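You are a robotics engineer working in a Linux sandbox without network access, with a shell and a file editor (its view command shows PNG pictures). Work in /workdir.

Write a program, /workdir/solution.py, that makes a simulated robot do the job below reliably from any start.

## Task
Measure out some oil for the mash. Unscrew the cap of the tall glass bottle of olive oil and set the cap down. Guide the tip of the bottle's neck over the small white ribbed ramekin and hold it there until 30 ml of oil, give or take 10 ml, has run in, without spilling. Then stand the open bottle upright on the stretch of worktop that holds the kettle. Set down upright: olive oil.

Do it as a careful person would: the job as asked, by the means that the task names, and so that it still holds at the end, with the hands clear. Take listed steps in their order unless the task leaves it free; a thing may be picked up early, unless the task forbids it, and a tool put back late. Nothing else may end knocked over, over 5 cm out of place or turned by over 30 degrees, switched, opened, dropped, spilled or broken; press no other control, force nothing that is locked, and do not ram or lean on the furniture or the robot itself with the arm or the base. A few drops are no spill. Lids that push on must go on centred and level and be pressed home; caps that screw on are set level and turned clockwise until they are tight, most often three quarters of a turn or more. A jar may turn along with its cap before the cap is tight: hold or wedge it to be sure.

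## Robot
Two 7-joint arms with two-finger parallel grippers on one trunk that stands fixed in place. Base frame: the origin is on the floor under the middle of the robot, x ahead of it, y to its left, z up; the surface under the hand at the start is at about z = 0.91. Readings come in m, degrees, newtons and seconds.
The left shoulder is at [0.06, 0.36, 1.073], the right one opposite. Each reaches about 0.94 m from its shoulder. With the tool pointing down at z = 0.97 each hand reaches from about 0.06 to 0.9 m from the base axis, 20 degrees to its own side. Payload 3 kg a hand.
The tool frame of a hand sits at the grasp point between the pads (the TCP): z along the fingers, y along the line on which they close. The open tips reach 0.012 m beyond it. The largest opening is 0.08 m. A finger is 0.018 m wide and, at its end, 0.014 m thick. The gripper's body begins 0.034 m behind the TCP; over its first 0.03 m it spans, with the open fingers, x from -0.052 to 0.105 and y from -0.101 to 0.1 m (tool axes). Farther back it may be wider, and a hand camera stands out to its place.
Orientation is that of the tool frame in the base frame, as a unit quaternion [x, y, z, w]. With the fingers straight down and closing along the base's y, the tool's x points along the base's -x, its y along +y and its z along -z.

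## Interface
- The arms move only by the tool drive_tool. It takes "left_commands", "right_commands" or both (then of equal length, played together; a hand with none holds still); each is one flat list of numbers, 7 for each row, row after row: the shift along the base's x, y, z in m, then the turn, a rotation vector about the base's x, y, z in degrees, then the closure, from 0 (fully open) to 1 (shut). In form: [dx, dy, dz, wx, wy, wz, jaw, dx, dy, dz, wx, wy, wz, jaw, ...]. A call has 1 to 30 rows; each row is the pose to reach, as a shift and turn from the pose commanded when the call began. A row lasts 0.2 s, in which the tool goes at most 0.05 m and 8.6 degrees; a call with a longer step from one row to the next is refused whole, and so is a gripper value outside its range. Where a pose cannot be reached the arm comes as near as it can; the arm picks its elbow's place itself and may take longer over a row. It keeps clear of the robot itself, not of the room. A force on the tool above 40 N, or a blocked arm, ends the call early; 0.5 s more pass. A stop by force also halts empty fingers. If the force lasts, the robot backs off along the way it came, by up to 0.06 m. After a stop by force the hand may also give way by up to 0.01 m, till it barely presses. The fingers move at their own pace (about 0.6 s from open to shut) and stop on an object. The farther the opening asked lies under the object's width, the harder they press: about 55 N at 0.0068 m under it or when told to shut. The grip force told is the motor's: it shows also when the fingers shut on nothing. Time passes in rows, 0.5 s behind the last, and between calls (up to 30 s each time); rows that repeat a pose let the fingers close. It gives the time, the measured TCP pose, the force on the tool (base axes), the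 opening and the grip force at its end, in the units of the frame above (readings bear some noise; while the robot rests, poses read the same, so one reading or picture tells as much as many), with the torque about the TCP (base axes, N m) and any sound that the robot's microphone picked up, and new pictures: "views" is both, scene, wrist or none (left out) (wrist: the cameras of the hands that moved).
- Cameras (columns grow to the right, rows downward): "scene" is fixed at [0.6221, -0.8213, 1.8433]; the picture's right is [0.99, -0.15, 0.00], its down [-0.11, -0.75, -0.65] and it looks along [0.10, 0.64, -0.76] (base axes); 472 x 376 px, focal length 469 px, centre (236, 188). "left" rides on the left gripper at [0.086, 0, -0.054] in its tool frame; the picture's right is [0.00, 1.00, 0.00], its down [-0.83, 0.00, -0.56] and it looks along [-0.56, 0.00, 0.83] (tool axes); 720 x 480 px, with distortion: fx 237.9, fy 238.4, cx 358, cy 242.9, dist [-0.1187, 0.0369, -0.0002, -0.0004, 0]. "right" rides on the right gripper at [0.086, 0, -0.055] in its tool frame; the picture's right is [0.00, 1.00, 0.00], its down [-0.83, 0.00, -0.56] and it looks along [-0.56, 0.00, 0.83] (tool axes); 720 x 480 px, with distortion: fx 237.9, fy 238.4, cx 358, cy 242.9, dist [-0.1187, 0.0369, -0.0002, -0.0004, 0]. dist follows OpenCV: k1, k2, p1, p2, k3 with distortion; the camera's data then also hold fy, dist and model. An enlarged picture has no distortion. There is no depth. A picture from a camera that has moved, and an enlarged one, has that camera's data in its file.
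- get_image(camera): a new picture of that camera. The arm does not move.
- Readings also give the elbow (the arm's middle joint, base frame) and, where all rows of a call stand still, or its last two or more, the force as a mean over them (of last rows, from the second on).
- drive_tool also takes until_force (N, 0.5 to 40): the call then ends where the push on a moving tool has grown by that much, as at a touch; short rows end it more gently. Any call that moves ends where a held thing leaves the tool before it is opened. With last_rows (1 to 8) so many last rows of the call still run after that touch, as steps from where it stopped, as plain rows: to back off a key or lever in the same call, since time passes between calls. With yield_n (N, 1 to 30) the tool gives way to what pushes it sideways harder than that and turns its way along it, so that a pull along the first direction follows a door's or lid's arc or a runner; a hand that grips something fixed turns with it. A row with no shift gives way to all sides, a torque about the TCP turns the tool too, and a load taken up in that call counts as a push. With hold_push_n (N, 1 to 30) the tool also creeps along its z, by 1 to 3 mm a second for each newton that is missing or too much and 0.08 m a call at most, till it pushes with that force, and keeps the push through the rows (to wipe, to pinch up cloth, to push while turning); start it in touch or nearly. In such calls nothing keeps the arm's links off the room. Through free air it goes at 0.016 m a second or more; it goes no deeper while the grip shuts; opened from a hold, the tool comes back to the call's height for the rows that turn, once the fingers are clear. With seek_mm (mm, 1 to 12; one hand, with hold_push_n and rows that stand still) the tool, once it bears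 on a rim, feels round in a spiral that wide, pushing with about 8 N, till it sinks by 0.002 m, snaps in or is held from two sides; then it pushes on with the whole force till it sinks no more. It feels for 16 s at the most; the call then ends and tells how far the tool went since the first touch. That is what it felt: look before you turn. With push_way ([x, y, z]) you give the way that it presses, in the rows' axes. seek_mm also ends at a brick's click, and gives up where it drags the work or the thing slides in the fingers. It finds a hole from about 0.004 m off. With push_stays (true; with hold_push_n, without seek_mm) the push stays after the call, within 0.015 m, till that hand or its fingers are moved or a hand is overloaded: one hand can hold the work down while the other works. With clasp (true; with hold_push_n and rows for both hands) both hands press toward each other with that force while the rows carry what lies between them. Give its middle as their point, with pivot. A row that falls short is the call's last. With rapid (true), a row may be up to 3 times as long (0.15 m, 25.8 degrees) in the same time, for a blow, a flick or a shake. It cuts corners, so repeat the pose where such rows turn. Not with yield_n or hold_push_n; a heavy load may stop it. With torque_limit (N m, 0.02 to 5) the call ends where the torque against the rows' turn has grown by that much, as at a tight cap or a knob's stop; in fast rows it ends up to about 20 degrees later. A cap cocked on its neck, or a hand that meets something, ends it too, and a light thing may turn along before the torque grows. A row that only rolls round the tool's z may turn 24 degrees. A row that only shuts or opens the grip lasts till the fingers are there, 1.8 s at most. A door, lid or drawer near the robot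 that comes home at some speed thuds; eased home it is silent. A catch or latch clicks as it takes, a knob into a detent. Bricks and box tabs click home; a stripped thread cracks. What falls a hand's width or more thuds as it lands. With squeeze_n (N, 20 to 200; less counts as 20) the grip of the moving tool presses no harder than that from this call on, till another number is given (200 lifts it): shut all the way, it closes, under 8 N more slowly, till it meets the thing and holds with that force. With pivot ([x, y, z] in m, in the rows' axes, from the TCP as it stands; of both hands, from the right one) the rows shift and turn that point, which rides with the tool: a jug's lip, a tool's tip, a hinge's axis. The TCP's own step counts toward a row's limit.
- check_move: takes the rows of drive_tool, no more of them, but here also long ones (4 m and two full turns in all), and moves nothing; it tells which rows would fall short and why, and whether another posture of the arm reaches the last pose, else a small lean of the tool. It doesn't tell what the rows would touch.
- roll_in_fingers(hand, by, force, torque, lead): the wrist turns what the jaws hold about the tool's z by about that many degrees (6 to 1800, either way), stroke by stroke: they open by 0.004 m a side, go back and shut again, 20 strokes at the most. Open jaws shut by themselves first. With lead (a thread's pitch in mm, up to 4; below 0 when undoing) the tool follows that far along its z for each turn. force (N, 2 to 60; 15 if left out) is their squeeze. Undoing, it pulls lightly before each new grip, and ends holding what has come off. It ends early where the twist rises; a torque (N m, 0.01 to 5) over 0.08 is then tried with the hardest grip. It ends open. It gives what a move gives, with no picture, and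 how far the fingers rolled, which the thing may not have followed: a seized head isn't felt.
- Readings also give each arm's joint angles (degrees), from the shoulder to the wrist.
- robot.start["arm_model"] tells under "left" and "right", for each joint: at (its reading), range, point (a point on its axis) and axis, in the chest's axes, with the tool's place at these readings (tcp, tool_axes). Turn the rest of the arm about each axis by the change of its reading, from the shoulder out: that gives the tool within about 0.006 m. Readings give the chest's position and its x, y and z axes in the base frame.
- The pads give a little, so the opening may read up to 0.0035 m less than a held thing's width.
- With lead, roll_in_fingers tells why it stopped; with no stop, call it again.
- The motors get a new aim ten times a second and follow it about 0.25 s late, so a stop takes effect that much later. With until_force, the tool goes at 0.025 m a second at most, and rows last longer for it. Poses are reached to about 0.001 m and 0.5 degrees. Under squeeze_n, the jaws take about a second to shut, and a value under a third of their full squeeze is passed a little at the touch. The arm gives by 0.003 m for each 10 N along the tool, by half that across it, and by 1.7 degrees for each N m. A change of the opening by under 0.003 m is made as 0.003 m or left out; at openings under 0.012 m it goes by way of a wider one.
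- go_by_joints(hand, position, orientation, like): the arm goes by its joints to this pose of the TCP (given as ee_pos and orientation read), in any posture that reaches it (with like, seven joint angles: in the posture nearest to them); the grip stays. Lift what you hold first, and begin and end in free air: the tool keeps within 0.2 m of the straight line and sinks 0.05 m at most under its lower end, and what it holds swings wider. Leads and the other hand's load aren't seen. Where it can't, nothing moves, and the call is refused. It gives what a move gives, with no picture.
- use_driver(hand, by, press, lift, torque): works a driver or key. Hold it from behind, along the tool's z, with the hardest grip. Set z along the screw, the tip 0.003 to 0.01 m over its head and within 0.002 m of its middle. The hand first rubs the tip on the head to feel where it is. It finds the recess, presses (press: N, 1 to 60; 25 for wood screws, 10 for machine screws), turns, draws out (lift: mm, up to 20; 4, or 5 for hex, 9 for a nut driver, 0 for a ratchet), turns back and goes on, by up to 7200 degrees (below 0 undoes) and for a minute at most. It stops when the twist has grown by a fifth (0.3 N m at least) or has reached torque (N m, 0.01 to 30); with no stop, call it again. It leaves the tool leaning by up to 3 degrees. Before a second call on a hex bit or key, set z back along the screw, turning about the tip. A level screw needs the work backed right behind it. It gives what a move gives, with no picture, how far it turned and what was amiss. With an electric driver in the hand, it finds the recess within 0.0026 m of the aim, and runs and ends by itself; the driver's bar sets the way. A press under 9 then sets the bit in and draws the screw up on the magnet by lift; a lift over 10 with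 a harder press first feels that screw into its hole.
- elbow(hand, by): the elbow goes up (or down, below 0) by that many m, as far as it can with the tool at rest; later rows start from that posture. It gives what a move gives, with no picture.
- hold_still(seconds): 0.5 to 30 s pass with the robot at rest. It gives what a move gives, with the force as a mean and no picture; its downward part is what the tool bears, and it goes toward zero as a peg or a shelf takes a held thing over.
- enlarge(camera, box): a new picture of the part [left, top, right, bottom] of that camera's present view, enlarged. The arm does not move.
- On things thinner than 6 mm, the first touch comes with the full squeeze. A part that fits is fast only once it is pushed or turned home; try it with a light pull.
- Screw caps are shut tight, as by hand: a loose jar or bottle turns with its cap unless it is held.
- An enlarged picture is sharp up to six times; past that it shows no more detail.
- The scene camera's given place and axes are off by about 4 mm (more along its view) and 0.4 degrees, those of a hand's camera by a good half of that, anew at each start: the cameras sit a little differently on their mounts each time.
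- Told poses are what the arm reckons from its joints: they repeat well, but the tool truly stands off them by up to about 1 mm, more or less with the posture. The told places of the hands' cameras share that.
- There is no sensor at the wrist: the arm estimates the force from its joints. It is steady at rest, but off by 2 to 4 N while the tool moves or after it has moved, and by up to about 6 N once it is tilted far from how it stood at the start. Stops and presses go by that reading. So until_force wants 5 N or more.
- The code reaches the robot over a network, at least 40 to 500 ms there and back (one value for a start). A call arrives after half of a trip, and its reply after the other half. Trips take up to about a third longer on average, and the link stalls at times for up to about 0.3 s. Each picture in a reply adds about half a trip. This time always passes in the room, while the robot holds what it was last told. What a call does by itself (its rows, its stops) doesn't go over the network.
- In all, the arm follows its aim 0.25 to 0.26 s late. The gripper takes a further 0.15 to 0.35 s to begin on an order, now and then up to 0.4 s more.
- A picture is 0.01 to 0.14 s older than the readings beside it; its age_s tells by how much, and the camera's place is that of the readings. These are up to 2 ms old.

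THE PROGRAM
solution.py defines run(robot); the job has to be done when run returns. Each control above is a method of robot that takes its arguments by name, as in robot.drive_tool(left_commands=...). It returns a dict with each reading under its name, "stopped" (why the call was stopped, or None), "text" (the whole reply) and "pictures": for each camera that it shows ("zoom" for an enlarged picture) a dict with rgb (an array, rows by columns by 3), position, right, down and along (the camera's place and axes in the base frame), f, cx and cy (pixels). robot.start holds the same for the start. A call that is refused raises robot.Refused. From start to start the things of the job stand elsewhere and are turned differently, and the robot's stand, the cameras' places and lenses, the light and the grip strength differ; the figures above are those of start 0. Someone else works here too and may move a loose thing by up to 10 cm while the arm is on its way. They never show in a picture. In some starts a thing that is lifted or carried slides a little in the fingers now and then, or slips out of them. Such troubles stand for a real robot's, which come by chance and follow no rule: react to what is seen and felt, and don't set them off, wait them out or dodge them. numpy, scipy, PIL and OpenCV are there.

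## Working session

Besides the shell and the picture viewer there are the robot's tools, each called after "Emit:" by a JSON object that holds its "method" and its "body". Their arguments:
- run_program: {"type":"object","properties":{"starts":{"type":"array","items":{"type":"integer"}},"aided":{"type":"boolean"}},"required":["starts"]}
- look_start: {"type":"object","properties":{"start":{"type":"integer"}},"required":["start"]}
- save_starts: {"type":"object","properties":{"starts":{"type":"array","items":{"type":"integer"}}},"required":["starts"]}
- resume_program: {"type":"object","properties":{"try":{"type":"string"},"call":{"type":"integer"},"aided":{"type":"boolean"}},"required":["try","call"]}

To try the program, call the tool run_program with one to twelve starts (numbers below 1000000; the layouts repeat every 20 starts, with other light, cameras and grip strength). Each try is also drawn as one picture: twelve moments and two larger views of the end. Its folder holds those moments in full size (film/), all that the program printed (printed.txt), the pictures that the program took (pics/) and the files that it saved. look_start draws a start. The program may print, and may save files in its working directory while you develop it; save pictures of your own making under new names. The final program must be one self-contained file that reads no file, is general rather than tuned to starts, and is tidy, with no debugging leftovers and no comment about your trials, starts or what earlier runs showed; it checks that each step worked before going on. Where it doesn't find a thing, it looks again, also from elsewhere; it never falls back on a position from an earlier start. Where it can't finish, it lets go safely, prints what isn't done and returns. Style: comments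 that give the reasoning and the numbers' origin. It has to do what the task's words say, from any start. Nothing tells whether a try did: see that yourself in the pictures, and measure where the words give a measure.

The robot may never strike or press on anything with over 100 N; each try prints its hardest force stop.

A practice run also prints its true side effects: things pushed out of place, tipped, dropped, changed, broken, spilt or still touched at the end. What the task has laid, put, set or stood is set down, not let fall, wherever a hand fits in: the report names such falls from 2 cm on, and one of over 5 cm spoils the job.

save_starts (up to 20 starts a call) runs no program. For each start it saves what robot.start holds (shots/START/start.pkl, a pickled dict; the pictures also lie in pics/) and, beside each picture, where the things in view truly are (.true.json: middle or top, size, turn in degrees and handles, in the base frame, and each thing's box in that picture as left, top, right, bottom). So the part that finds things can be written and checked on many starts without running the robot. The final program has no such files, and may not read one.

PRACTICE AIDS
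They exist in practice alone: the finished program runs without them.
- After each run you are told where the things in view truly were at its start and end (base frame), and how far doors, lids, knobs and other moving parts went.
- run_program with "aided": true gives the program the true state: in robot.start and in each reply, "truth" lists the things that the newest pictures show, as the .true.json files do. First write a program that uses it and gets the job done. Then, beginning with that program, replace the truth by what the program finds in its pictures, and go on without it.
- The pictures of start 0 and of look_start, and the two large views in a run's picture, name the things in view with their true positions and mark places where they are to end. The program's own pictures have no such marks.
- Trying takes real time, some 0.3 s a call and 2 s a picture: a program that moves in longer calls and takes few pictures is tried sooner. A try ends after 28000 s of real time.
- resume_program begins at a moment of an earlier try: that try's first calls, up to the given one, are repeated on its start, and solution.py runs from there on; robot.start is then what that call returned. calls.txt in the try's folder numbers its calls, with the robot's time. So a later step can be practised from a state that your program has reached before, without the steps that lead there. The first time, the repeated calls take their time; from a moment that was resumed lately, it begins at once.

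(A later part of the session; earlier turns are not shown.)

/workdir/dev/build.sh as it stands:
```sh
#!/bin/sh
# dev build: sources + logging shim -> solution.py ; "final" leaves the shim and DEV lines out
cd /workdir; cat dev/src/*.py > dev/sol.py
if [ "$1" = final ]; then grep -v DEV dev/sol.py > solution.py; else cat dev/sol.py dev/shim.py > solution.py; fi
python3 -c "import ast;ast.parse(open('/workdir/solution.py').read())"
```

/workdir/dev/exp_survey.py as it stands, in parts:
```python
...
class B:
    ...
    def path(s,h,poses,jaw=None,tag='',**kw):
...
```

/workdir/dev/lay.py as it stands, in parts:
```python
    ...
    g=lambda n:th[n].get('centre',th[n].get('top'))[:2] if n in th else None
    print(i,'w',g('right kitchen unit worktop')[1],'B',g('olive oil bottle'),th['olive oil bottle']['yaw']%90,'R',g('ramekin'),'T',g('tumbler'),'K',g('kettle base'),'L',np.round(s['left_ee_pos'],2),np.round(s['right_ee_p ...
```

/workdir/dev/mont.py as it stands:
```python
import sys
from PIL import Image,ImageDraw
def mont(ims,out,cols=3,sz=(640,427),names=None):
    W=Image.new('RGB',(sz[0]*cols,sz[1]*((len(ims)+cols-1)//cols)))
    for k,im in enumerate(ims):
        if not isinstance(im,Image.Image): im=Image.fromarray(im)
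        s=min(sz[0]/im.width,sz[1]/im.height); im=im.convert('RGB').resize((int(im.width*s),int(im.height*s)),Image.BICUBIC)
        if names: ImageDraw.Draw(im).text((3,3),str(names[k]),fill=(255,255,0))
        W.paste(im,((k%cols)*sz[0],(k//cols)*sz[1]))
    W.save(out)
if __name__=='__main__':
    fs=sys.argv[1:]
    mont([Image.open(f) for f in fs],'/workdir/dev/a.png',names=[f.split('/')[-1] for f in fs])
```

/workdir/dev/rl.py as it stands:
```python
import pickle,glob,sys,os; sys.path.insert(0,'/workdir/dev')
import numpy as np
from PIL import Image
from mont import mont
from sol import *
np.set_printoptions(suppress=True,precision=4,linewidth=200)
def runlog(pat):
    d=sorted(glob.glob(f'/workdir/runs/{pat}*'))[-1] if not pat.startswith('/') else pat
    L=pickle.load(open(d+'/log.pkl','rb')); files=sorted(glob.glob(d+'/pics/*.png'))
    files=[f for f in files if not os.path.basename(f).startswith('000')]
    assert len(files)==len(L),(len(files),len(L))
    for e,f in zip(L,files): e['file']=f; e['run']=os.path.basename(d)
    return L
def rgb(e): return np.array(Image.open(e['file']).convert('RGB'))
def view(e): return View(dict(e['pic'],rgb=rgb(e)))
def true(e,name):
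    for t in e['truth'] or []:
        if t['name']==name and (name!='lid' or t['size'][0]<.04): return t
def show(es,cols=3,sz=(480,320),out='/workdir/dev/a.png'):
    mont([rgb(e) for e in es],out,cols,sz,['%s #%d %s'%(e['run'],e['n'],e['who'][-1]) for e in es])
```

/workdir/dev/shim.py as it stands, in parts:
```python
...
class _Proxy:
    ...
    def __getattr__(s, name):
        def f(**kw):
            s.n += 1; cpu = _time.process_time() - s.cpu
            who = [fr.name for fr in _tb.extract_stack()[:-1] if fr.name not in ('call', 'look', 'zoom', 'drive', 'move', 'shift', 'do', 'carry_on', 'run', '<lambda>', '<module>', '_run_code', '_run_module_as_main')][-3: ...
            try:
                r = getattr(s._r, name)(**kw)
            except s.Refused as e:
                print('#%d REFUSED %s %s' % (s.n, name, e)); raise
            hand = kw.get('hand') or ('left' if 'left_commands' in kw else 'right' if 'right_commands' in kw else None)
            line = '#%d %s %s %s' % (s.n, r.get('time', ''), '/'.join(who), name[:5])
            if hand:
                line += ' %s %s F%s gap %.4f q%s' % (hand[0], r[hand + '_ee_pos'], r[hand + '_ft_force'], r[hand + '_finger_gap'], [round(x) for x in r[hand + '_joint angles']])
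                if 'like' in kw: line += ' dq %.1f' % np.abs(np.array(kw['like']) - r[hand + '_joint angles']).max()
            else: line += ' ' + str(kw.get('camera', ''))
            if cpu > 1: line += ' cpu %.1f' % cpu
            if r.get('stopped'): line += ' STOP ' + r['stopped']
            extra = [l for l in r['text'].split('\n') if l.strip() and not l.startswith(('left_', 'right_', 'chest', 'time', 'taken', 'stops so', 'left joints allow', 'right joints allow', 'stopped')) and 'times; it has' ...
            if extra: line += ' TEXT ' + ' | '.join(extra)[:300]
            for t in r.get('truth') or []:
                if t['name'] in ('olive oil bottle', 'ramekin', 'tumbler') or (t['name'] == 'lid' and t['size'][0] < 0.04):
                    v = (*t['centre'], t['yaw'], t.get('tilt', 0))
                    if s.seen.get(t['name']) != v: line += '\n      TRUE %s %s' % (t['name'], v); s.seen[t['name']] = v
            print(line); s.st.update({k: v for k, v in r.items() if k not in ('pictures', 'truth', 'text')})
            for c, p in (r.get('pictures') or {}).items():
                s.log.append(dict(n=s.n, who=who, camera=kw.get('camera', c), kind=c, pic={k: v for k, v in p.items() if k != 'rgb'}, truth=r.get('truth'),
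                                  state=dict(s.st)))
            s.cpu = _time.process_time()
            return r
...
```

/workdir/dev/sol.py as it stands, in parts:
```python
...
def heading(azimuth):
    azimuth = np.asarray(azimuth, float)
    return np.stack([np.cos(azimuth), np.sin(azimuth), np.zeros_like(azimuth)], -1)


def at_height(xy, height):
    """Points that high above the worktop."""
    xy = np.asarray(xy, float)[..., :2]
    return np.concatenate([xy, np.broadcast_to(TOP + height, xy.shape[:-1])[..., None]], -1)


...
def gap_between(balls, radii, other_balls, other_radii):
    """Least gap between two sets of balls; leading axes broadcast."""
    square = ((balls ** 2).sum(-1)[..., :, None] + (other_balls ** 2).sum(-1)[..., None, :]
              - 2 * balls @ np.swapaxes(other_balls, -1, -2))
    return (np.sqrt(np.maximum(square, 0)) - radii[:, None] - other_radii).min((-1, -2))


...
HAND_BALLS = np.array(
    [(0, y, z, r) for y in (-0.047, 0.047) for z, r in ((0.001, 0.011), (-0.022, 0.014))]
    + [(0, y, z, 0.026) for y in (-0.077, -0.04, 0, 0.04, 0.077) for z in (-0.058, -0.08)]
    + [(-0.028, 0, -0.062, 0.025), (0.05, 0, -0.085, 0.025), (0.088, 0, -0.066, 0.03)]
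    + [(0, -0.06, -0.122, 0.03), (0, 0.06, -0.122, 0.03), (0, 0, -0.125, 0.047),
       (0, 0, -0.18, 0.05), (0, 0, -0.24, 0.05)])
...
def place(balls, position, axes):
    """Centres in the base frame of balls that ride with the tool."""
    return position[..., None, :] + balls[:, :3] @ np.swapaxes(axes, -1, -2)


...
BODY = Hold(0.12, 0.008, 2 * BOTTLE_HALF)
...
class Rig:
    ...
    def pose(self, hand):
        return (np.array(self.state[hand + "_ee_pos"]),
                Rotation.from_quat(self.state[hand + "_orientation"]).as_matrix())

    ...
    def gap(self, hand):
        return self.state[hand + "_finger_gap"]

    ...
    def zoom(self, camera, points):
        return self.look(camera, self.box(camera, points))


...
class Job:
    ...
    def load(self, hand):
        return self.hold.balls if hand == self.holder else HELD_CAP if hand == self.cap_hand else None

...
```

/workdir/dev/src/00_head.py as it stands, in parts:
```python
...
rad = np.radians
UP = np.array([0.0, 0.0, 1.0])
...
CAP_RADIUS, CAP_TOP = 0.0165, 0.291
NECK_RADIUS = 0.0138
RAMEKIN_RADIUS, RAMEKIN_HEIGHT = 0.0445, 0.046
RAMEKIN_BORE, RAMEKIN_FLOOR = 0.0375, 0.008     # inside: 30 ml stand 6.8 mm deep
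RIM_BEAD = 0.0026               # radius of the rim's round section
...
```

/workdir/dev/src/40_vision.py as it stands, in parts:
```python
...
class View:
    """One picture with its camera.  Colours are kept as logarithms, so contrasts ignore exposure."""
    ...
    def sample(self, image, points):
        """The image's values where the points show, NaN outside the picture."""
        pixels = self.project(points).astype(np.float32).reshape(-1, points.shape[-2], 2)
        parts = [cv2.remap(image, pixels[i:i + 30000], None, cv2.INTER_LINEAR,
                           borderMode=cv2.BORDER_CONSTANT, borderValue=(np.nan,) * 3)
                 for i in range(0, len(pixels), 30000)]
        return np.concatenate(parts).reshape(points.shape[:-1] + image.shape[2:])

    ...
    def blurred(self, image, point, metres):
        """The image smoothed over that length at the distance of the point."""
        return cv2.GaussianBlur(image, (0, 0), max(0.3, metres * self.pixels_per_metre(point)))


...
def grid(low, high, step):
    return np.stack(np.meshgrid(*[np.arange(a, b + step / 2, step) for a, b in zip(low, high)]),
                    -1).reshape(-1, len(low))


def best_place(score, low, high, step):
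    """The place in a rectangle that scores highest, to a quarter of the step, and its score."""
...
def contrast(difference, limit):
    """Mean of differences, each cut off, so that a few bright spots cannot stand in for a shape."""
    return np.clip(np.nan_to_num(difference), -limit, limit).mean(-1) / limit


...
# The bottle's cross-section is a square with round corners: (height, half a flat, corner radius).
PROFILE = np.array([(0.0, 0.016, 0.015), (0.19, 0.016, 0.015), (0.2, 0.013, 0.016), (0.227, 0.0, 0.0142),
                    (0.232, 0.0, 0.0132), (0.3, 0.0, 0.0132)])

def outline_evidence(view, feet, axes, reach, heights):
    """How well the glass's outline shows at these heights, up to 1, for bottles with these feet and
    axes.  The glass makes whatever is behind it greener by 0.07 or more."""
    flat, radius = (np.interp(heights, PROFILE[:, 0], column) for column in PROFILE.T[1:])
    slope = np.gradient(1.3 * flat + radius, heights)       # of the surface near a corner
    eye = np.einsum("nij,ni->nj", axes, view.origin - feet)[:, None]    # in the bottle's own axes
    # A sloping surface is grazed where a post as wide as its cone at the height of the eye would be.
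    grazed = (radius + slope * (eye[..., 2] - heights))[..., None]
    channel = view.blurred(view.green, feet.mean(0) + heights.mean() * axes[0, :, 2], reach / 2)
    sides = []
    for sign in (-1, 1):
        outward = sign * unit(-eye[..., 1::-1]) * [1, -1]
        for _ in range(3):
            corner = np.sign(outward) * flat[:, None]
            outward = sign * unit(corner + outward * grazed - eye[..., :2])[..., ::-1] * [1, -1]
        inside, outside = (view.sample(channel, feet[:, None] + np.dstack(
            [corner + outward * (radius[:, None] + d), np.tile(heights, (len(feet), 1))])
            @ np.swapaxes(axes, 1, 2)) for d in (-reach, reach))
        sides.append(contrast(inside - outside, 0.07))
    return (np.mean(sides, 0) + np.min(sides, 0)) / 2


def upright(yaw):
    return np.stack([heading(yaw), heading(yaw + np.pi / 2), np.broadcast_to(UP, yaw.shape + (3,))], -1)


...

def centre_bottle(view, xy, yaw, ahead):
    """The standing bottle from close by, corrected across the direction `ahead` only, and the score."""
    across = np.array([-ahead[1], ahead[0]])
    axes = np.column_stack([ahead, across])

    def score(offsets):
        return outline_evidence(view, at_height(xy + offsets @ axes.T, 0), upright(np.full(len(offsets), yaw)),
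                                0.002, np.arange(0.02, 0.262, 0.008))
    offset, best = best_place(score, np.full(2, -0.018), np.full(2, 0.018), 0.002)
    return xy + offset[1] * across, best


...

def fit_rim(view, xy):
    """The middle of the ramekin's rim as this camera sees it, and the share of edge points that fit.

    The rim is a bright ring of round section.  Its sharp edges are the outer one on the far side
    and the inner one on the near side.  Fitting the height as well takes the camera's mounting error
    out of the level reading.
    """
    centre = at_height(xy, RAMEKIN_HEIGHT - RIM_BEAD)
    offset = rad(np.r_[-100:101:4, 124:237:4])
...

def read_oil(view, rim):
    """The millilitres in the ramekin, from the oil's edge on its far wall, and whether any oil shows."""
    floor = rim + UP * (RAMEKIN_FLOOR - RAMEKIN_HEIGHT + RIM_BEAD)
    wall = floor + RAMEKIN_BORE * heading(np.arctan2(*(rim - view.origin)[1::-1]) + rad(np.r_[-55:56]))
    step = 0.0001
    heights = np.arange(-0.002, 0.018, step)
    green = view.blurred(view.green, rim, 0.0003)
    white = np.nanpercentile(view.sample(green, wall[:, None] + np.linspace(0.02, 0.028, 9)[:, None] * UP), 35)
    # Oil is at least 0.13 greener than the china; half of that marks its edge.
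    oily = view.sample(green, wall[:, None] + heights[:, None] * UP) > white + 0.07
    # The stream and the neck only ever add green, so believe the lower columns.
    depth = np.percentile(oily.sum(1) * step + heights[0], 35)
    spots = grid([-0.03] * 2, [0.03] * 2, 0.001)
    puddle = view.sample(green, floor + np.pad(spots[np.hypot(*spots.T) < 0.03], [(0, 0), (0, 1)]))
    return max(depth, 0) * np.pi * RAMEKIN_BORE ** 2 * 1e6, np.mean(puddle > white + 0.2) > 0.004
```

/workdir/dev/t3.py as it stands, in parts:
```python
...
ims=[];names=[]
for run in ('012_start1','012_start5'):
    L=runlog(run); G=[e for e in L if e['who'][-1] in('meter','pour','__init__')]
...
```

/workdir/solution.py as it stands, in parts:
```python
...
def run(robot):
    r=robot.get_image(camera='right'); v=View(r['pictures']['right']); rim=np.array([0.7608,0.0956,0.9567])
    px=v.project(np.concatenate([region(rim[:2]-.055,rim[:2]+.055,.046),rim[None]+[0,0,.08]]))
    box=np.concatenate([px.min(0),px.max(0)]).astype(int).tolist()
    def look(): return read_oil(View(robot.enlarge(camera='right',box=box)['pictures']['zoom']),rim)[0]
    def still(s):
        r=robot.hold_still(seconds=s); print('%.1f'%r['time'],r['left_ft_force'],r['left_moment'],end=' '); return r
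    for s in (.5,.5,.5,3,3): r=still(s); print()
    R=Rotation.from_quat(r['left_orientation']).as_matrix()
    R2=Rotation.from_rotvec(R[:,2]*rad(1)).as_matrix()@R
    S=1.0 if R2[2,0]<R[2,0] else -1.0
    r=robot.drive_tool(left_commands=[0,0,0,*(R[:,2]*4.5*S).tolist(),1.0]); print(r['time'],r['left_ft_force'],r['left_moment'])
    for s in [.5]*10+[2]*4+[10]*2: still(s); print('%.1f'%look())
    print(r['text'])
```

```bash
cd /workdir
python3 - <<'E'
s=open('dev/src/40_vision.py').read()
s=s.replace('''PROFILE = np.array([(0.0, 0.016, 0.015), (0.19, 0.016, 0.015), (0.2, 0.013, 0.016), (0.227, 0.0, 0.0142),
                    (0.232, 0.0, 0.0132), (0.3, 0.0, 0.0132)])''','''PROFILE = np.array([(0.0, 0.016, 0.0145), (0.191, 0.016, 0.0143), (0.199, 0.0135, 0.016),
                    (0.212, 0.007, 0.015), (0.225, 0.001, 0.0134), (0.23, 0.0, 0.0132), (0.3, 0.0, 0.0132)])''')
s=s.replace("sides.append(contrast(inside - outside, 0.07))","sides.append(contrast(inside - outside, 0.1))").replace("greener by 0.07 or more","greener by about 0.1")
a=s.index("def centre_bottle"); b=s.index("def fit_rim")
s=s[:a]+'''def centre_bottle(view, xy, yaw):
    """The standing bottle from close by, by its outline, and the score."""
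    def score(places):
        return outline_evidence(view, at_height(places, 0), upright(np.full(len(places), yaw)),
                                0.0015, np.arange(0.05, 0.262, 0.004))
    return best_place(score, xy - 0.022, xy + 0.022, 0.002)


def find_in_hand(view, pose):
    """How the bottle sits in the hand that bears this camera, as (height, short, pitch) of a Hold,
    and the score.  The camera has the shoulder's outline right in front of it."""
    position, axes = pose

    def score(trials, reach):
        # The distance is counted at the shoulder, where it is seen, so that it does not mix with the pitch.
        height, distance, pitch, side = trials.T[..., None]
        up = np.cos(pitch) * axes[:, 0] - np.sin(pitch) * axes[:, 2]
        across = np.broadcast_to(axes[:, 1], up.shape)
        feet = position + (0.2 - height) * axes[:, 0] + distance * axes[:, 2] + side * across - 0.2 * up
        return outline_evidence(view, feet, np.stack([np.cross(across, up), across, up], -1),
                                reach, np.arange(0.166, 0.256, 0.003))

    trials = grid([0.11, -0.015, -0.24, -0.003], [0.18, 0.035, 0.24, 0.003], [0.0035, 0.0035, 0.04, 0.003])
    best, spread = trials[score(trials, 0.002).argmax()], np.array([0.003, 0.003, 0.05, 0.002])
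    random = np.random.default_rng(0)
    for reach in [0.0012] * 2 + [0.0008] * 6:
        trials = best + spread * random.normal(size=(400, 4))
        scores = score(trials, reach)
        top = trials[np.argsort(-scores)[:30]]
        best, spread = top.mean(0), 1.4 * top.std(0)
    height, distance, pitch, _ = best
    return np.array([height, distance + (0.2 - height) * np.tan(pitch), pitch]), scores.max()


'''+s[b:]
a=s.index("def read_oil")
s=s[:a]+'''def read_oil(view, rim, screen):
    """The millilitres in the ramekin, or None if the hull `screen` hides too much of it.

    Once the floor is covered, the oil's edge on the far wall tells the depth.  Until then the oil is
    a puddle about 3 mm thick, and its area tells how much there is.
    """
    floor = rim + UP * (RAMEKIN_FLOOR - RAMEKIN_HEIGHT + RIM_BEAD)
    green = view.blurred(view.green, rim, 0.0002)

    def unscreened(points):
        lines = points[:, None] + np.linspace(0.05, 0.9, 40)[:, None] * (view.origin - points[:, None])
        return points[gap_between(lines, np.zeros(40), *screen) > 0]

    wall = unscreened(floor + RAMEKIN_BORE * heading(np.arctan2(*(rim - view.origin)[1::-1]) + rad(np.r_[-50:51])))
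    if len(wall) < 25:
        return None
    # The median along the wall evens out its ribs and the grain, and ignores the stream.
    step = 0.0001
    heights = np.arange(-0.003, 0.024, step)
    profile = np.median(view.sample(green, wall[:, None] + heights[:, None] * UP), 0)
    white = np.median(profile[-50:])
    # Oil is greener than the china by 0.1 at rest and 0.3 while it runs: its edge is at half of that.
    half = max(np.percentile(profile - white, 93) / 2, 0.045)
    depth = heights[0] + step * np.sum(profile - white > half)
    spots = grid([-0.034] * 2, [0.034] * 2, 0.002)
    spots = floor + np.pad(spots[np.hypot(*spots.T) < 0.034], [(0, 0), (0, 1)])
    at_rim = spots + (view.origin - spots) * (rim - floor)[2] / (view.origin - floor)[2]
    spots = unscreened(spots[np.linalg.norm(at_rim - rim, axis=1) < RAMEKIN_BORE])
    puddle = 0.003 * np.mean(view.sample(green, spots) > white + 0.12) if len(spots) else 0
    return max(depth, puddle) * np.pi * RAMEKIN_BORE ** 2 * 1e6
'''
s=s.replace('''    return np.stack(np.meshgrid(*[np.arange(a, b + step / 2, step) for a, b in zip(low, high)]),
                    -1).reshape(-1, len(low))''','''    ranges = [np.arange(a, b + s / 2, s) for a, b, s in np.broadcast(low, high, step)]
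    return np.stack(np.meshgrid(*ranges), -1).reshape(-1, len(ranges))''')
open('dev/src/40_vision.py','w').write(s)
s=open('dev/src/00_head.py').read()
s=s.replace("0.0375, 0.008 ","0.0375, 0.0075").replace("NECK_RADIUS = 0.0138\n","")
open('dev/src/00_head.py','w').write(s)
E
sh dev/build.sh
cat > /tmp/a.py <<'E'
import sys,time; sys.path.insert(0,'dev')
from rl import *
for r in ('012_start0','012_start1','012_start5'):
  for e in runlog(r):
    if e['kind']=='zoom': continue
    h=e['camera']; s=e['state']; t=true(e,'olive oil bottle')
    p=np.array(s[h+'_ee_pos']); R=Rotation.from_quat(s[h+'_orientation']).as_matrix(); t0=time.time()
    if 0.05<s[h+'_finger_gap']<0.07:
        b,sc=find_in_hand(view(e),(p,R)); c=(np.array(t['centre'])-p)@R
        a=np.array([np.cos(b[2]),0,-np.sin(b[2])]); n=np.array([np.sin(b[2]),0,np.cos(b[2])])
        print(e['run'],e['n'],b[:2],'%.1f'%np.degrees(b[2]),t['tilt'],'%.2f'%sc,'err',((.144-b[0])*a+b[1]*n-c)[[0,2]],'%.1fs'%(time.time()-t0))
    elif s[h+'_finger_gap']>.07:
        xy,sc=centre_bottle(view(e),np.array(t['centre'][:2])+[.004,-.005],rad(t['yaw'])); print(e['run'],e['n'],'   centre z %.2f'%p[2],(np.append(xy-t['centre'][:2],0)@R)[1:],'%.2f'%sc)
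cams=pickle.load(open('runs/013_start5/cams.pkl','rb')); files=sorted(glob.glob('runs/013_start5/pics/*zoom.png'))[-(len(cams)-3):]
rim=np.array([0.7608,0.0956,0.9567]); far=(np.array([[0,0,9.]]),np.array([.01]))
print(' '.join('%.1f'%read_oil(View(dict(c,rgb=np.array(Image.open(f).convert('RGB')))),rim,far) for c,f in list(zip(cams,files))[:66]))
for r,rim in (('012_start1',[0.6922,-0.2449,0.9545]),('012_start0',[0.733,0.0404,0.9581])):
    out=[]
    for e in runlog(r):
        if e['who'][-1] in ('meter','pour') or e['who'][-2:]==['pour','meter']:
            s=e['state']; p=np.array(s['left_ee_pos']); R=Rotation.from_quat(s['left_orientation']).as_matrix()
            B=np.concatenate([HAND_BALLS,replace(BODY,height=.145 if r[-1]=='1' else .162).balls]); o=read_oil(view(e),np.array(rim),(place(B,p,R),B[:,3])); out.append('%.1f'%o if o is not None else '-')
    print(r,' '.join(out[:70]))
E
python3 /tmp/a.py
```

```text
012_start0 16    centre z 1.16 [0.0017 0.0056] 0.36
012_start0 19    centre z 1.16 [0.0016 0.0045] 0.25
012_start0 33    centre z 1.16 [0.0019 0.0065] 0.36
012_start0 54    centre z 1.03 [0.0005 0.0022] 0.63
012_start0 57    centre z 1.03 [0.0009 0.0019] 0.51
012_start0 60 [0.1176 0.0116] -1.4 0 0.54 err [0.0014 0.003 ] 0.4s
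012_start0 93 [0.1176 0.0117] -1.3 0 0.52 err [0.0016 0.0035] 0.3s
012_start0 96 [0.157  0.0105] -1.9 2 0.59 err [-0.0006  0.0048] 0.3s
012_start0 99 [0.1569 0.0115] -6.6 8 0.64 err [-0.0017  0.0064] 0.3s
012_start0 162 [0.1625 0.0122] -7.6 9 0.58 err [-0.0019  0.0077] 0.3s
012_start1 16    centre z 1.03 [-0.0006 -0.0003] 0.58
012_start1 19    centre z 1.03 [-0.0003 -0.001 ] 0.51
012_start1 22 [0.1191 0.0075] -0.9 0 0.51 err [ 0.0015 -0.0007] 0.3s
012_start1 47 [0.1456 0.0076] -0.8 0 0.70 err [-0.0002 -0.0005] 0.3s
012_start1 50 [0.145  0.0077] -0.7 1 0.69 err [-0.0002 -0.0006] 0.3s
012_start1 53 [0.1454 0.0071] -1.4 0 0.68 err [ 0.0003 -0.0012] 0.3s
012_start1 259 [0.1455 0.008 ] -0.7 0 0.64 err [0.0001 0.0001] 0.3s
012_start1 261 [0.1458 0.0077] -0.8 0 0.64 err [-0.0003 -0.0006] 0.3s
012_start1 263 [0.1453 0.0077] -0.6 0 0.63 err [-0.0002 -0.0006] 0.3s
012_start1 268    centre z 1.06 [-0.0007 -0.0003] 0.67
012_start5 20    centre z 1.03 [-0.0008 -0.0055] 0.50
012_start5 23    centre z 1.03 [-0.0004 -0.0062] 0.36
012_start5 26 [0.1161 0.0106] 1.5 0 0.49 err [ 0.0044 -0.0031] 0.3s
012_start5 60 [0.1153 0.0095] 0.6 1 0.49 err [ 0.0045 -0.0041] 0.3s
012_start5 63 [0.1216 0.0118] -4.2 2 0.45 err [ 0.0033 -0.0044] 0.3s
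012_start5 66 [0.1219 0.0126] -2.7 1 0.54 err [ 0.0045 -0.0041] 0.3s
012_start5 191 [0.1246 0.0126] -5.8 2 0.58 err [ 0.0029 -0.0053] 0.3s
012_start5 193 [0.1243 0.0135] -5.0 2 0.58 err [ 0.0033 -0.0042] 0.3s
012_start5 195 [0.1242 0.0139] -4.5 2 0.60 err [ 0.0032 -0.0039] 0.3s
012_start5 200    centre z 1.04 [-0.0006 -0.0052] 0.59
10.0 12.9 13.3 14.1 16.3 17.7 18.1 19.0 19.4 20.3 28.3 28.3 28.3 28.3 21.2 22.1 23.4 23.9 24.7 26.1 26.9 27.4 38.9 38.9 38.9 39.3 38.9 38.9 38.9 38.4 38.9 38.9 38.9 38.9 30.9 32.7 35.3 38.4 39.8 41.1 42.0 43.3 52.1 52.1 52.1 52.1 52.1 51.7 52.1 52.1 51.7 52.1 52.1 52.1 45.1 46.8 48.6 51.7 52.6 54.3 55.2 56.1 57.0 57.4 66.3 66.3
012_start1 0.0 0.0 0.0 0.0 0.0 0.0 0.0 0.0 0.0 0.0 0.0 0.0 0.0 0.0 0.2 9.1 13.2 23.0 23.0 23.4 23.9 23.0 23.4 23.4 23.0 23.0 23.0 18.1 22.1 23.4 23.9 23.9 25.2 26.9 32.3 30.9 31.4 31.4 31.8 31.4 30.9 31.4 30.9 31.8 31.4 31.4 31.4 31.4 31.4 31.4 31.4 30.9 31.4 31.4 31.4 31.4 31.8 31.8 30.9 31.4 31.4 31.4 31.8 31.4 31.8 31.4 30.9 30.5 31.4 30.9
012_start0 0.0 0.0 - - - 0.0 0.0 0.0 0.0 0.0 0.0 0.0 0.0 0.0 0.0 0.0 15.9 - 21.6 20.8 15.9 21.2
```

```bash
cd /workdir; ls; ls dev dev/src; wc -l dev/src/*; cat dev/build.sh; cat dev/src/00_head.py dev/src/10_geom.py
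```

```text
dev
pics
runs
shots
solution.py
start0
dev:
a.png
b.png
build.sh
common.py
e1.py
e2.py
e3.py
e4.py
e5.py
exp_base.py
exp_survey.py
kin.py
lay.py
m_left0.png
m_left1.png
m_left2.png
m_left3.png
m_right0.png
m_right1.png
m_right2.png
m_right3.png
m_scene0.png
m_scene1.png
mont.py
rl.py
shim.py
sol.py
src
study.py
t2.py
t3.py
tg.py
tp.py
tv.py

dev/src:
00_head.py
10_geom.py
20_arm.py
30_world.py
40_vision.py
50_plan.py
60_rig.py
70_job.py
   51 dev/src/00_head.py
   59 dev/src/10_geom.py
  112 dev/src/20_arm.py
   76 dev/src/30_world.py
  359 dev/src/40_vision.py
  412 dev/src/50_plan.py
  110 dev/src/60_rig.py
  492 dev/src/70_job.py
 1671 total
#!/bin/sh
# dev build: sources + logging shim -> solution.py ; "final" leaves the shim and DEV lines out
cd /workdir; cat dev/src/*.py > dev/sol.py
if [ "$1" = final ]; then grep -v DEV dev/sol.py > solution.py; else cat dev/sol.py dev/shim.py > solution.py; fi
python3 -c "import ast;ast.parse(open('/workdir/solution.py').read())"
"""Measure 30 ml of olive oil into the ramekin and stand the open bottle on the kettle's worktop.

One hand holds the square bottle by its flats.  The other unscrews the cap, sets it down and then
serves as the eye: it watches the oil's edge climb the ramekin's wall while the first hand rolls
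its wrist.  Every move is first played through on a model of both arms and the kitchen.

Lengths are in metres in the base frame, angles in radians unless a name or comment says degrees.
"""
from dataclasses import dataclass, replace

import cv2
import numpy as np
from scipy.optimize import least_squares
from scipy.spatial.transform import Rotation

rad = np.radians
UP = np.array([0.0, 0.0, 1.0])
OTHER = {"left": "right", "right": "left"}

DOSE = 30.0                     # millilitres
DRIFT = 0.12                    # how far a loose thing may have been moved: 10 cm and the error of seeing

# ---- Sizes of the things, as measured.  Heights are above the worktop. ----
TOP = 0.91                      # the worktop's height
BOTTLE_HALF = 0.031             # half the width across the flats
BOTTLE_HEIGHT = 0.288           # up to the mouth
CAP_RADIUS, CAP_TOP = 0.0165, 0.291
RAMEKIN_RADIUS, RAMEKIN_HEIGHT = 0.0445, 0.046
RAMEKIN_BORE, RAMEKIN_FLOOR = 0.0375, 0.0075    # inside: 30 ml stand 6.8 mm deep
RIM_BEAD = 0.0026               # radius of the rim's round section
TUMBLER_RADIUS, TUMBLER_HEIGHT = 0.039, 0.092

# ---- How things are held and carried. ----
BACK_OFF = 0.07                 # from here the open finger tips are 35 mm clear of the glass
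CARRY_LIFT = 0.035              # low, so that the bottle lands on its foot if it slips
POUR_HEIGHT = 0.122             # of the TCP; the rolled hand reaches 0.101 m below it
STREAM_THROW = 0.008            # the stream lands about this far beyond the middle of the mouth
CAP_GRIP_HEIGHT = 0.286         # the cap's edge then stands 3 mm out of the finger tips
ENOUGH_ROOM = 0.014             # the least gap that a plan may leave; the balls are a little generous


class Failed(Exception):
    """A step cannot be done; the text says why."""


class Changed(Exception):
    """The scene is no longer what the plan assumed, so the step has to be planned anew."""


class Slipped(Changed):
    """What a hand held has left its fingers."""


# =================================================================================================
# Geometry
# =================================================================================================

def wrap(angle, period=2 * np.pi):
    return (angle + period / 2) % period - period / 2


def unit(vectors):
    return vectors / np.linalg.norm(vectors, axis=-1, keepdims=True)


def heading(azimuth):
    azimuth = np.asarray(azimuth, float)
    return np.stack([np.cos(azimuth), np.sin(azimuth), np.zeros_like(azimuth)], -1)


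def at_height(xy, height):
    """Points that high above the worktop."""
    xy = np.asarray(xy, float)[..., :2]
    return np.concatenate([xy, np.broadcast_to(TOP + height, xy.shape[:-1])[..., None]], -1)


def tool_axes(azimuth, pitch=0.0, roll=0.0):
    """Tool axes (columns) for fingers that point to that azimuth and that far below level.

    Without roll the camera is on top.  The tool's x is then the axis of a held upright bottle, so
    the roll of a level hand is the bottle's tilt.
    """
    azimuth, pitch, roll = np.broadcast_arrays(azimuth, pitch, roll)
    cos, sin = np.cos(pitch)[..., None], np.sin(pitch)[..., None]
    z = heading(azimuth) * cos - UP * sin
    top = heading(azimuth) * sin + UP * cos
    x = top * np.cos(roll)[..., None] + np.cross(z, top) * np.sin(roll)[..., None]
    return np.stack([x, np.cross(z, x), z], -1)


def turn_between(axes_from, axes_to):
    """Rotation vector, in the base frame, that takes one orientation to the other."""
    return Rotation.from_matrix(axes_to @ np.swapaxes(axes_from, -1, -2)).as_rotvec()


def straight(start, end, step=0.02, turn=rad(6)):
    """Poses (position, axes) along the straight way between two poses, without the first."""
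    (p0, r0), (p1, r1) = start, end
    vector = turn_between(r0, r1)
    count = int(np.ceil(max(1, np.linalg.norm(p1 - p0, axis=-1).max() / step,
                            np.linalg.norm(vector, axis=-1).max() / turn)))
    return [(p0 + (p1 - p0) * k / count, Rotation.from_rotvec(vector * k / count).as_matrix() @ r0)
            for k in range(1, count + 1)]


def gap_between(balls, radii, other_balls, other_radii):
    """Least gap between two sets of balls; leading axes broadcast."""
    square = ((balls ** 2).sum(-1)[..., :, None] + (other_balls ** 2).sum(-1)[..., None, :]
              - 2 * balls @ np.swapaxes(other_balls, -1, -2))
    return (np.sqrt(np.maximum(square, 0)) - radii[:, None] - other_radii).min((-1, -2))
```

```bash
cd /workdir; cat dev/src/20_arm.py dev/src/30_world.py
```

```text
# =================================================================================================
# The arms: kinematics and a hull of balls
# =================================================================================================

# Balls (x, y, z, radius) in the tool frame: open fingers, palm, camera on its bracket, flange.
HAND_BALLS = np.array(
    [(0, y, z, r) for y in (-0.047, 0.047) for z, r in ((0.001, 0.011), (-0.022, 0.014))]
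    + [(0, y, z, 0.026) for y in (-0.077, -0.04, 0, 0.04, 0.077) for z in (-0.058, -0.08)]
    + [(-0.028, 0, -0.062, 0.025), (0.05, 0, -0.085, 0.025), (0.088, 0, -0.066, 0.03)]
    + [(0, -0.06, -0.122, 0.03), (0, 0.06, -0.122, 0.03), (0, 0, -0.125, 0.047),
       (0, 0, -0.18, 0.05), (0, 0, -0.24, 0.05)])
# The forearm as balls (back from the wrist, out along joint 6, radius): it passes the wrist on one side.
FOREARM_BALLS = np.array([(0, 0, 0.055), (0, 0.075, 0.055), (0.07, 0.085, 0.04), (0.13, 0.075, 0.04),
                          (0.19, 0.035, 0.055), (0.24, 0, 0.06), (0.3, 0, 0.06)])
CAMERA_PLACE = np.array([0.086, 0.0, -0.054])
CAMERA_AXES = np.array([[0.0, 1.0, 0.0], [-0.83, 0.0, -0.56], [-0.56, 0.0, 0.83]])   # right, down, along


def place(balls, position, axes):
    """Centres in the base frame of balls that ride with the tool."""
    return position[..., None, :] + balls[:, :3] @ np.swapaxes(axes, -1, -2)


class Arm:
    """One arm, from robot.start["arm_model"].  All methods work on many postures at once."""

    RADII = np.concatenate([HAND_BALLS[:, 3], FOREARM_BALLS[:, 2], np.full(10, 0.063)])
    HAND = slice(0, 17)                 # balls ahead of the flange ...
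    FAR_FROM_HAND = slice(-14, None)    # ... and those of the same arm that they can run into
    BEHIND_HAND = slice(len(HAND_BALLS), None)

    def __init__(self, start, hand):
        model = start["arm_model"][hand]
        chest, origin = np.array(start["chest axes"]).T, np.array(start["chest position"])
        self.zero = rad(model["at"])
        self.low, self.high = rad(model["range"]).T
        # The controller swings the elbow about near a joint's end and near the stretched elbow,
        # and towards 150 degrees of joint 6 the hand folds against the forearm.
        self.low[3], self.high[5] = rad(15), rad(150)
        self.points = np.array(model["point"]) @ chest.T + origin
        self.axes = np.array(model["axis"]) @ chest.T
        self.axes /= np.linalg.norm(self.axes, axis=1, keepdims=True)
        self.tcp = chest @ model["tcp"] + origin
        self.tool = Rotation.from_matrix(chest @ np.array(model["tool_axes"]).T).as_matrix()
        self.skew = np.cross(np.eye(3), self.axes[:, None])

    def chain(self, q):
        """TCP, tool axes, and a point on and the direction of each joint's axis."""
        angle = (q - self.zero)[..., None, None]
        turns = np.eye(3) + np.sin(angle) * self.skew + (1 - np.cos(angle)) * (self.skew @ self.skew)
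        turn, shift = np.broadcast_to(np.eye(3), q.shape[:-1] + (3, 3)), 0.0
        points, axes = [], []
        for j in range(7):
            points.append(turn @ self.points[j] + shift)
            axes.append(turn @ self.axes[j])
            turn = turn @ turns[..., j, :, :]
            shift = points[-1] - turn @ self.points[j]
        return turn @ self.tcp + shift, turn @ self.tool, np.stack(points, -2), np.stack(axes, -2)

    def pose(self, q):
        return self.chain(q)[:2]

    def balls(self, q):
        tcp, tool, points, axes = self.chain(q)
        shoulder, upper, elbow, wrist = (points[..., [j], :] for j in (1, 2, 3, 4))
        forearm = axes[..., [4], :]
        forearm = forearm * np.sign(((wrist - elbow) * forearm).sum(-1, keepdims=True))
        sides = np.array([[-1.0], [1.0]])
        return np.concatenate([
            place(HAND_BALLS, tcp, tool),
            wrist - FOREARM_BALLS[:, [0]] * forearm + FOREARM_BALLS[:, [1]] * axes[..., [5], :],
            elbow + 0.05 * sides * axes[..., [3], :],
            shoulder + (upper - shoulder) * np.array([[0.85], [0.6], [0.35]]),
            shoulder + 0.07 * sides * axes[..., [1], :],
            shoulder - UP * np.array([[0.1], [0.18], [0.26]])], -2)

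    def room_in_joints(self, q):
        return np.minimum(q - self.low, self.high - q).min(-1)

    def step(self, q, position, axes, damping):
        """The least joint motion towards a pose, which is how the controller moves, and the miss."""
        tcp, tool, points, joint_axes = self.chain(q)
        lever = 0.3   # metres that one radian counts for
        miss = np.concatenate([position - tcp, lever * turn_between(tool, axes)], -1)
        columns = np.concatenate([np.cross(joint_axes, tcp[..., None, :] - points), lever * joint_axes], -1)
        normal = np.swapaxes(columns, -1, -2) @ columns + damping * np.eye(6)
        change = (columns @ np.linalg.solve(normal, miss[..., None]))[..., 0]
        change *= np.minimum(1, 0.4 / (np.abs(change).max(-1, keepdims=True) + 1e-9))
        return change, np.linalg.norm(miss, axis=-1)

    def solve(self, position, axes, seeds):
        """Postures at the poses, one from each seed, and which of them got there."""
        q, edge = seeds, rad(12)
        for _ in range(40):
            change, miss = self.step(q, position, axes, 3e-4)
            q = np.clip(q + change, self.low + edge, self.high - edge)
        return q, miss < 3e-4

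    def follow(self, q, poses):
        """Postures along tool poses as drive_tool will take them, and which can keep to the way."""
        trail, good = [], np.ones(q.shape[:-1], bool)
        for position, axes in poses:
            before = q
            for _ in range(2):
                change, miss = self.step(q, position, axes, 1e-5)
                q = q + change
            # A joint that runs three times as fast as the tool turns marks a singular posture.
            good &= (miss < 0.004) & (np.abs(q - before).max(-1) < rad(18))
            trail.append(q)
        return np.array(trail), good


# =================================================================================================
# The kitchen
# =================================================================================================

# Fixed furniture as boxes (x0, y0, z0, x1, y1, z1).  x and y count from the front right corner of
# the kettle's worktop, z from its surface.
FURNITURE = np.array([
    (0.0, 0.0, -1.0, 1.0, 2.0, -0.008),         # worktop: its height is sure, so it needs less margin
    (-0.02, -0.7, -1.0, 1.0, 2.0, -0.05),       # door knobs under it, fridge beside it
    (0.608, -1.0, -1.0, 1.0, 2.0, 2.0),         # back wall
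    (-1.0, -1.0, -1.0, 1.0, -0.45, 2.0),        # side wall with its shelf
    (0.29, 0.0, 0.555, 1.0, 2.0, 2.0),          # wall cupboard
    (0.24, 0.0, 0.62, 1.0, 2.0, 0.72),          # its knobs
    (0.09, -0.7, -1.0, 1.0, -0.105, 0.215),     # microwave
    (0.32, 0.68, 0.0, 1.0, 1.02, 0.38),         # tap
    (0.1, 1.15, 0.0, 1.0, 2.0, 0.35),           # kitchenware beyond the sink
    (0.365, 0.417, 0.0, 0.46, 0.483, 0.033),    # sponge
    (0.48, 0.41, 0.0, 0.56, 0.49, 0.227),       # dish soap
])
STRETCH = np.array([0.608, 0.518])              # the kettle's worktop, from that corner to the sink
# The kettle, from the middle of its base: handle, spout and the switch lever that must stay untouched.
KETTLE_RADIUS, KETTLE_HEIGHT = 0.09, 0.24
KETTLE_PARTS = np.array([(-0.02, -0.145, 0.0, 0.02, 0.0, 0.23), (-0.025, 0.0, 0.15, 0.025, 0.1, 0.225),
                         (-0.125, -0.08, 0.0, -0.07, -0.03, 0.055)])
TRUNK = np.array([(-0.3, -0.5, 0.0, 0.2, 0.5, 0.7)])   # in the base frame


@dataclass(frozen=True)
class World:
    """Where things stand (x, y), or None for what is in a hand or not there."""
    corner: np.ndarray
    kettle: np.ndarray
    tumbler: np.ndarray = None
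    ramekin: np.ndarray = None
    bottle: np.ndarray = None
    yaw: float = 0.0                # of the normal of the bottle's front label
    cap: np.ndarray = None          # once it lies on the worktop
    unsure: tuple = None            # (place, radius) in which the bottle stands, while it is being sought

    def boxes(self):
        return np.concatenate([FURNITURE + np.tile(at_height(self.corner, 0), 2),
                               KETTLE_PARTS + np.tile(at_height(self.kettle, 0), 2), TRUNK])

    def posts(self):
        """Upright cylinders on the worktop: (x, y, radius, height)."""
        things = [(self.kettle, KETTLE_RADIUS, KETTLE_HEIGHT), (self.cap, CAP_RADIUS, 0.02),
                  (self.tumbler, TUMBLER_RADIUS, TUMBLER_HEIGHT),
                  (self.ramekin, RAMEKIN_RADIUS, RAMEKIN_HEIGHT),
                  (self.bottle, 0.04, 0.225), (self.bottle, CAP_RADIUS, CAP_TOP),
                  (*(self.unsure or (None, 0)), CAP_TOP)]
        return np.array([(*xy, radius, height) for xy, radius, height in things if xy is not None])

    def distance(self, points, worktop=True):
        """From each point to the nearest surface; below zero inside a thing."""
        x, y, z = np.moveaxis(points, -1, 0).astype(np.float32)
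        least = np.full(x.shape, 1.0, np.float32)

        def outside(*beyond):
            apart = np.sqrt(sum(np.maximum(b, 0) ** 2 for b in beyond))
            return apart + np.minimum(np.maximum.reduce(beyond), 0)

        for x0, y0, z0, x1, y1, z1 in self.boxes()[0 if worktop else 2:].tolist():
            least = np.minimum(least, outside(np.maximum(x0 - x, x - x1), np.maximum(y0 - y, y - y1),
                                              np.maximum(z0 - z, z - z1)))
        for px, py, radius, height in self.posts().tolist():
            least = np.minimum(least, outside(np.hypot(x - px, y - py) - radius, z - TOP - height))
        return least

    def gap(self, balls, radii, worktop=True):
        return (self.distance(balls, worktop) - radii).min(-1)

    def inside_stretch(self, xy):
        """How far a place lies inside the borders of the kettle's worktop."""
        return np.minimum(xy - self.corner, self.corner + STRETCH - xy).min(-1)
```

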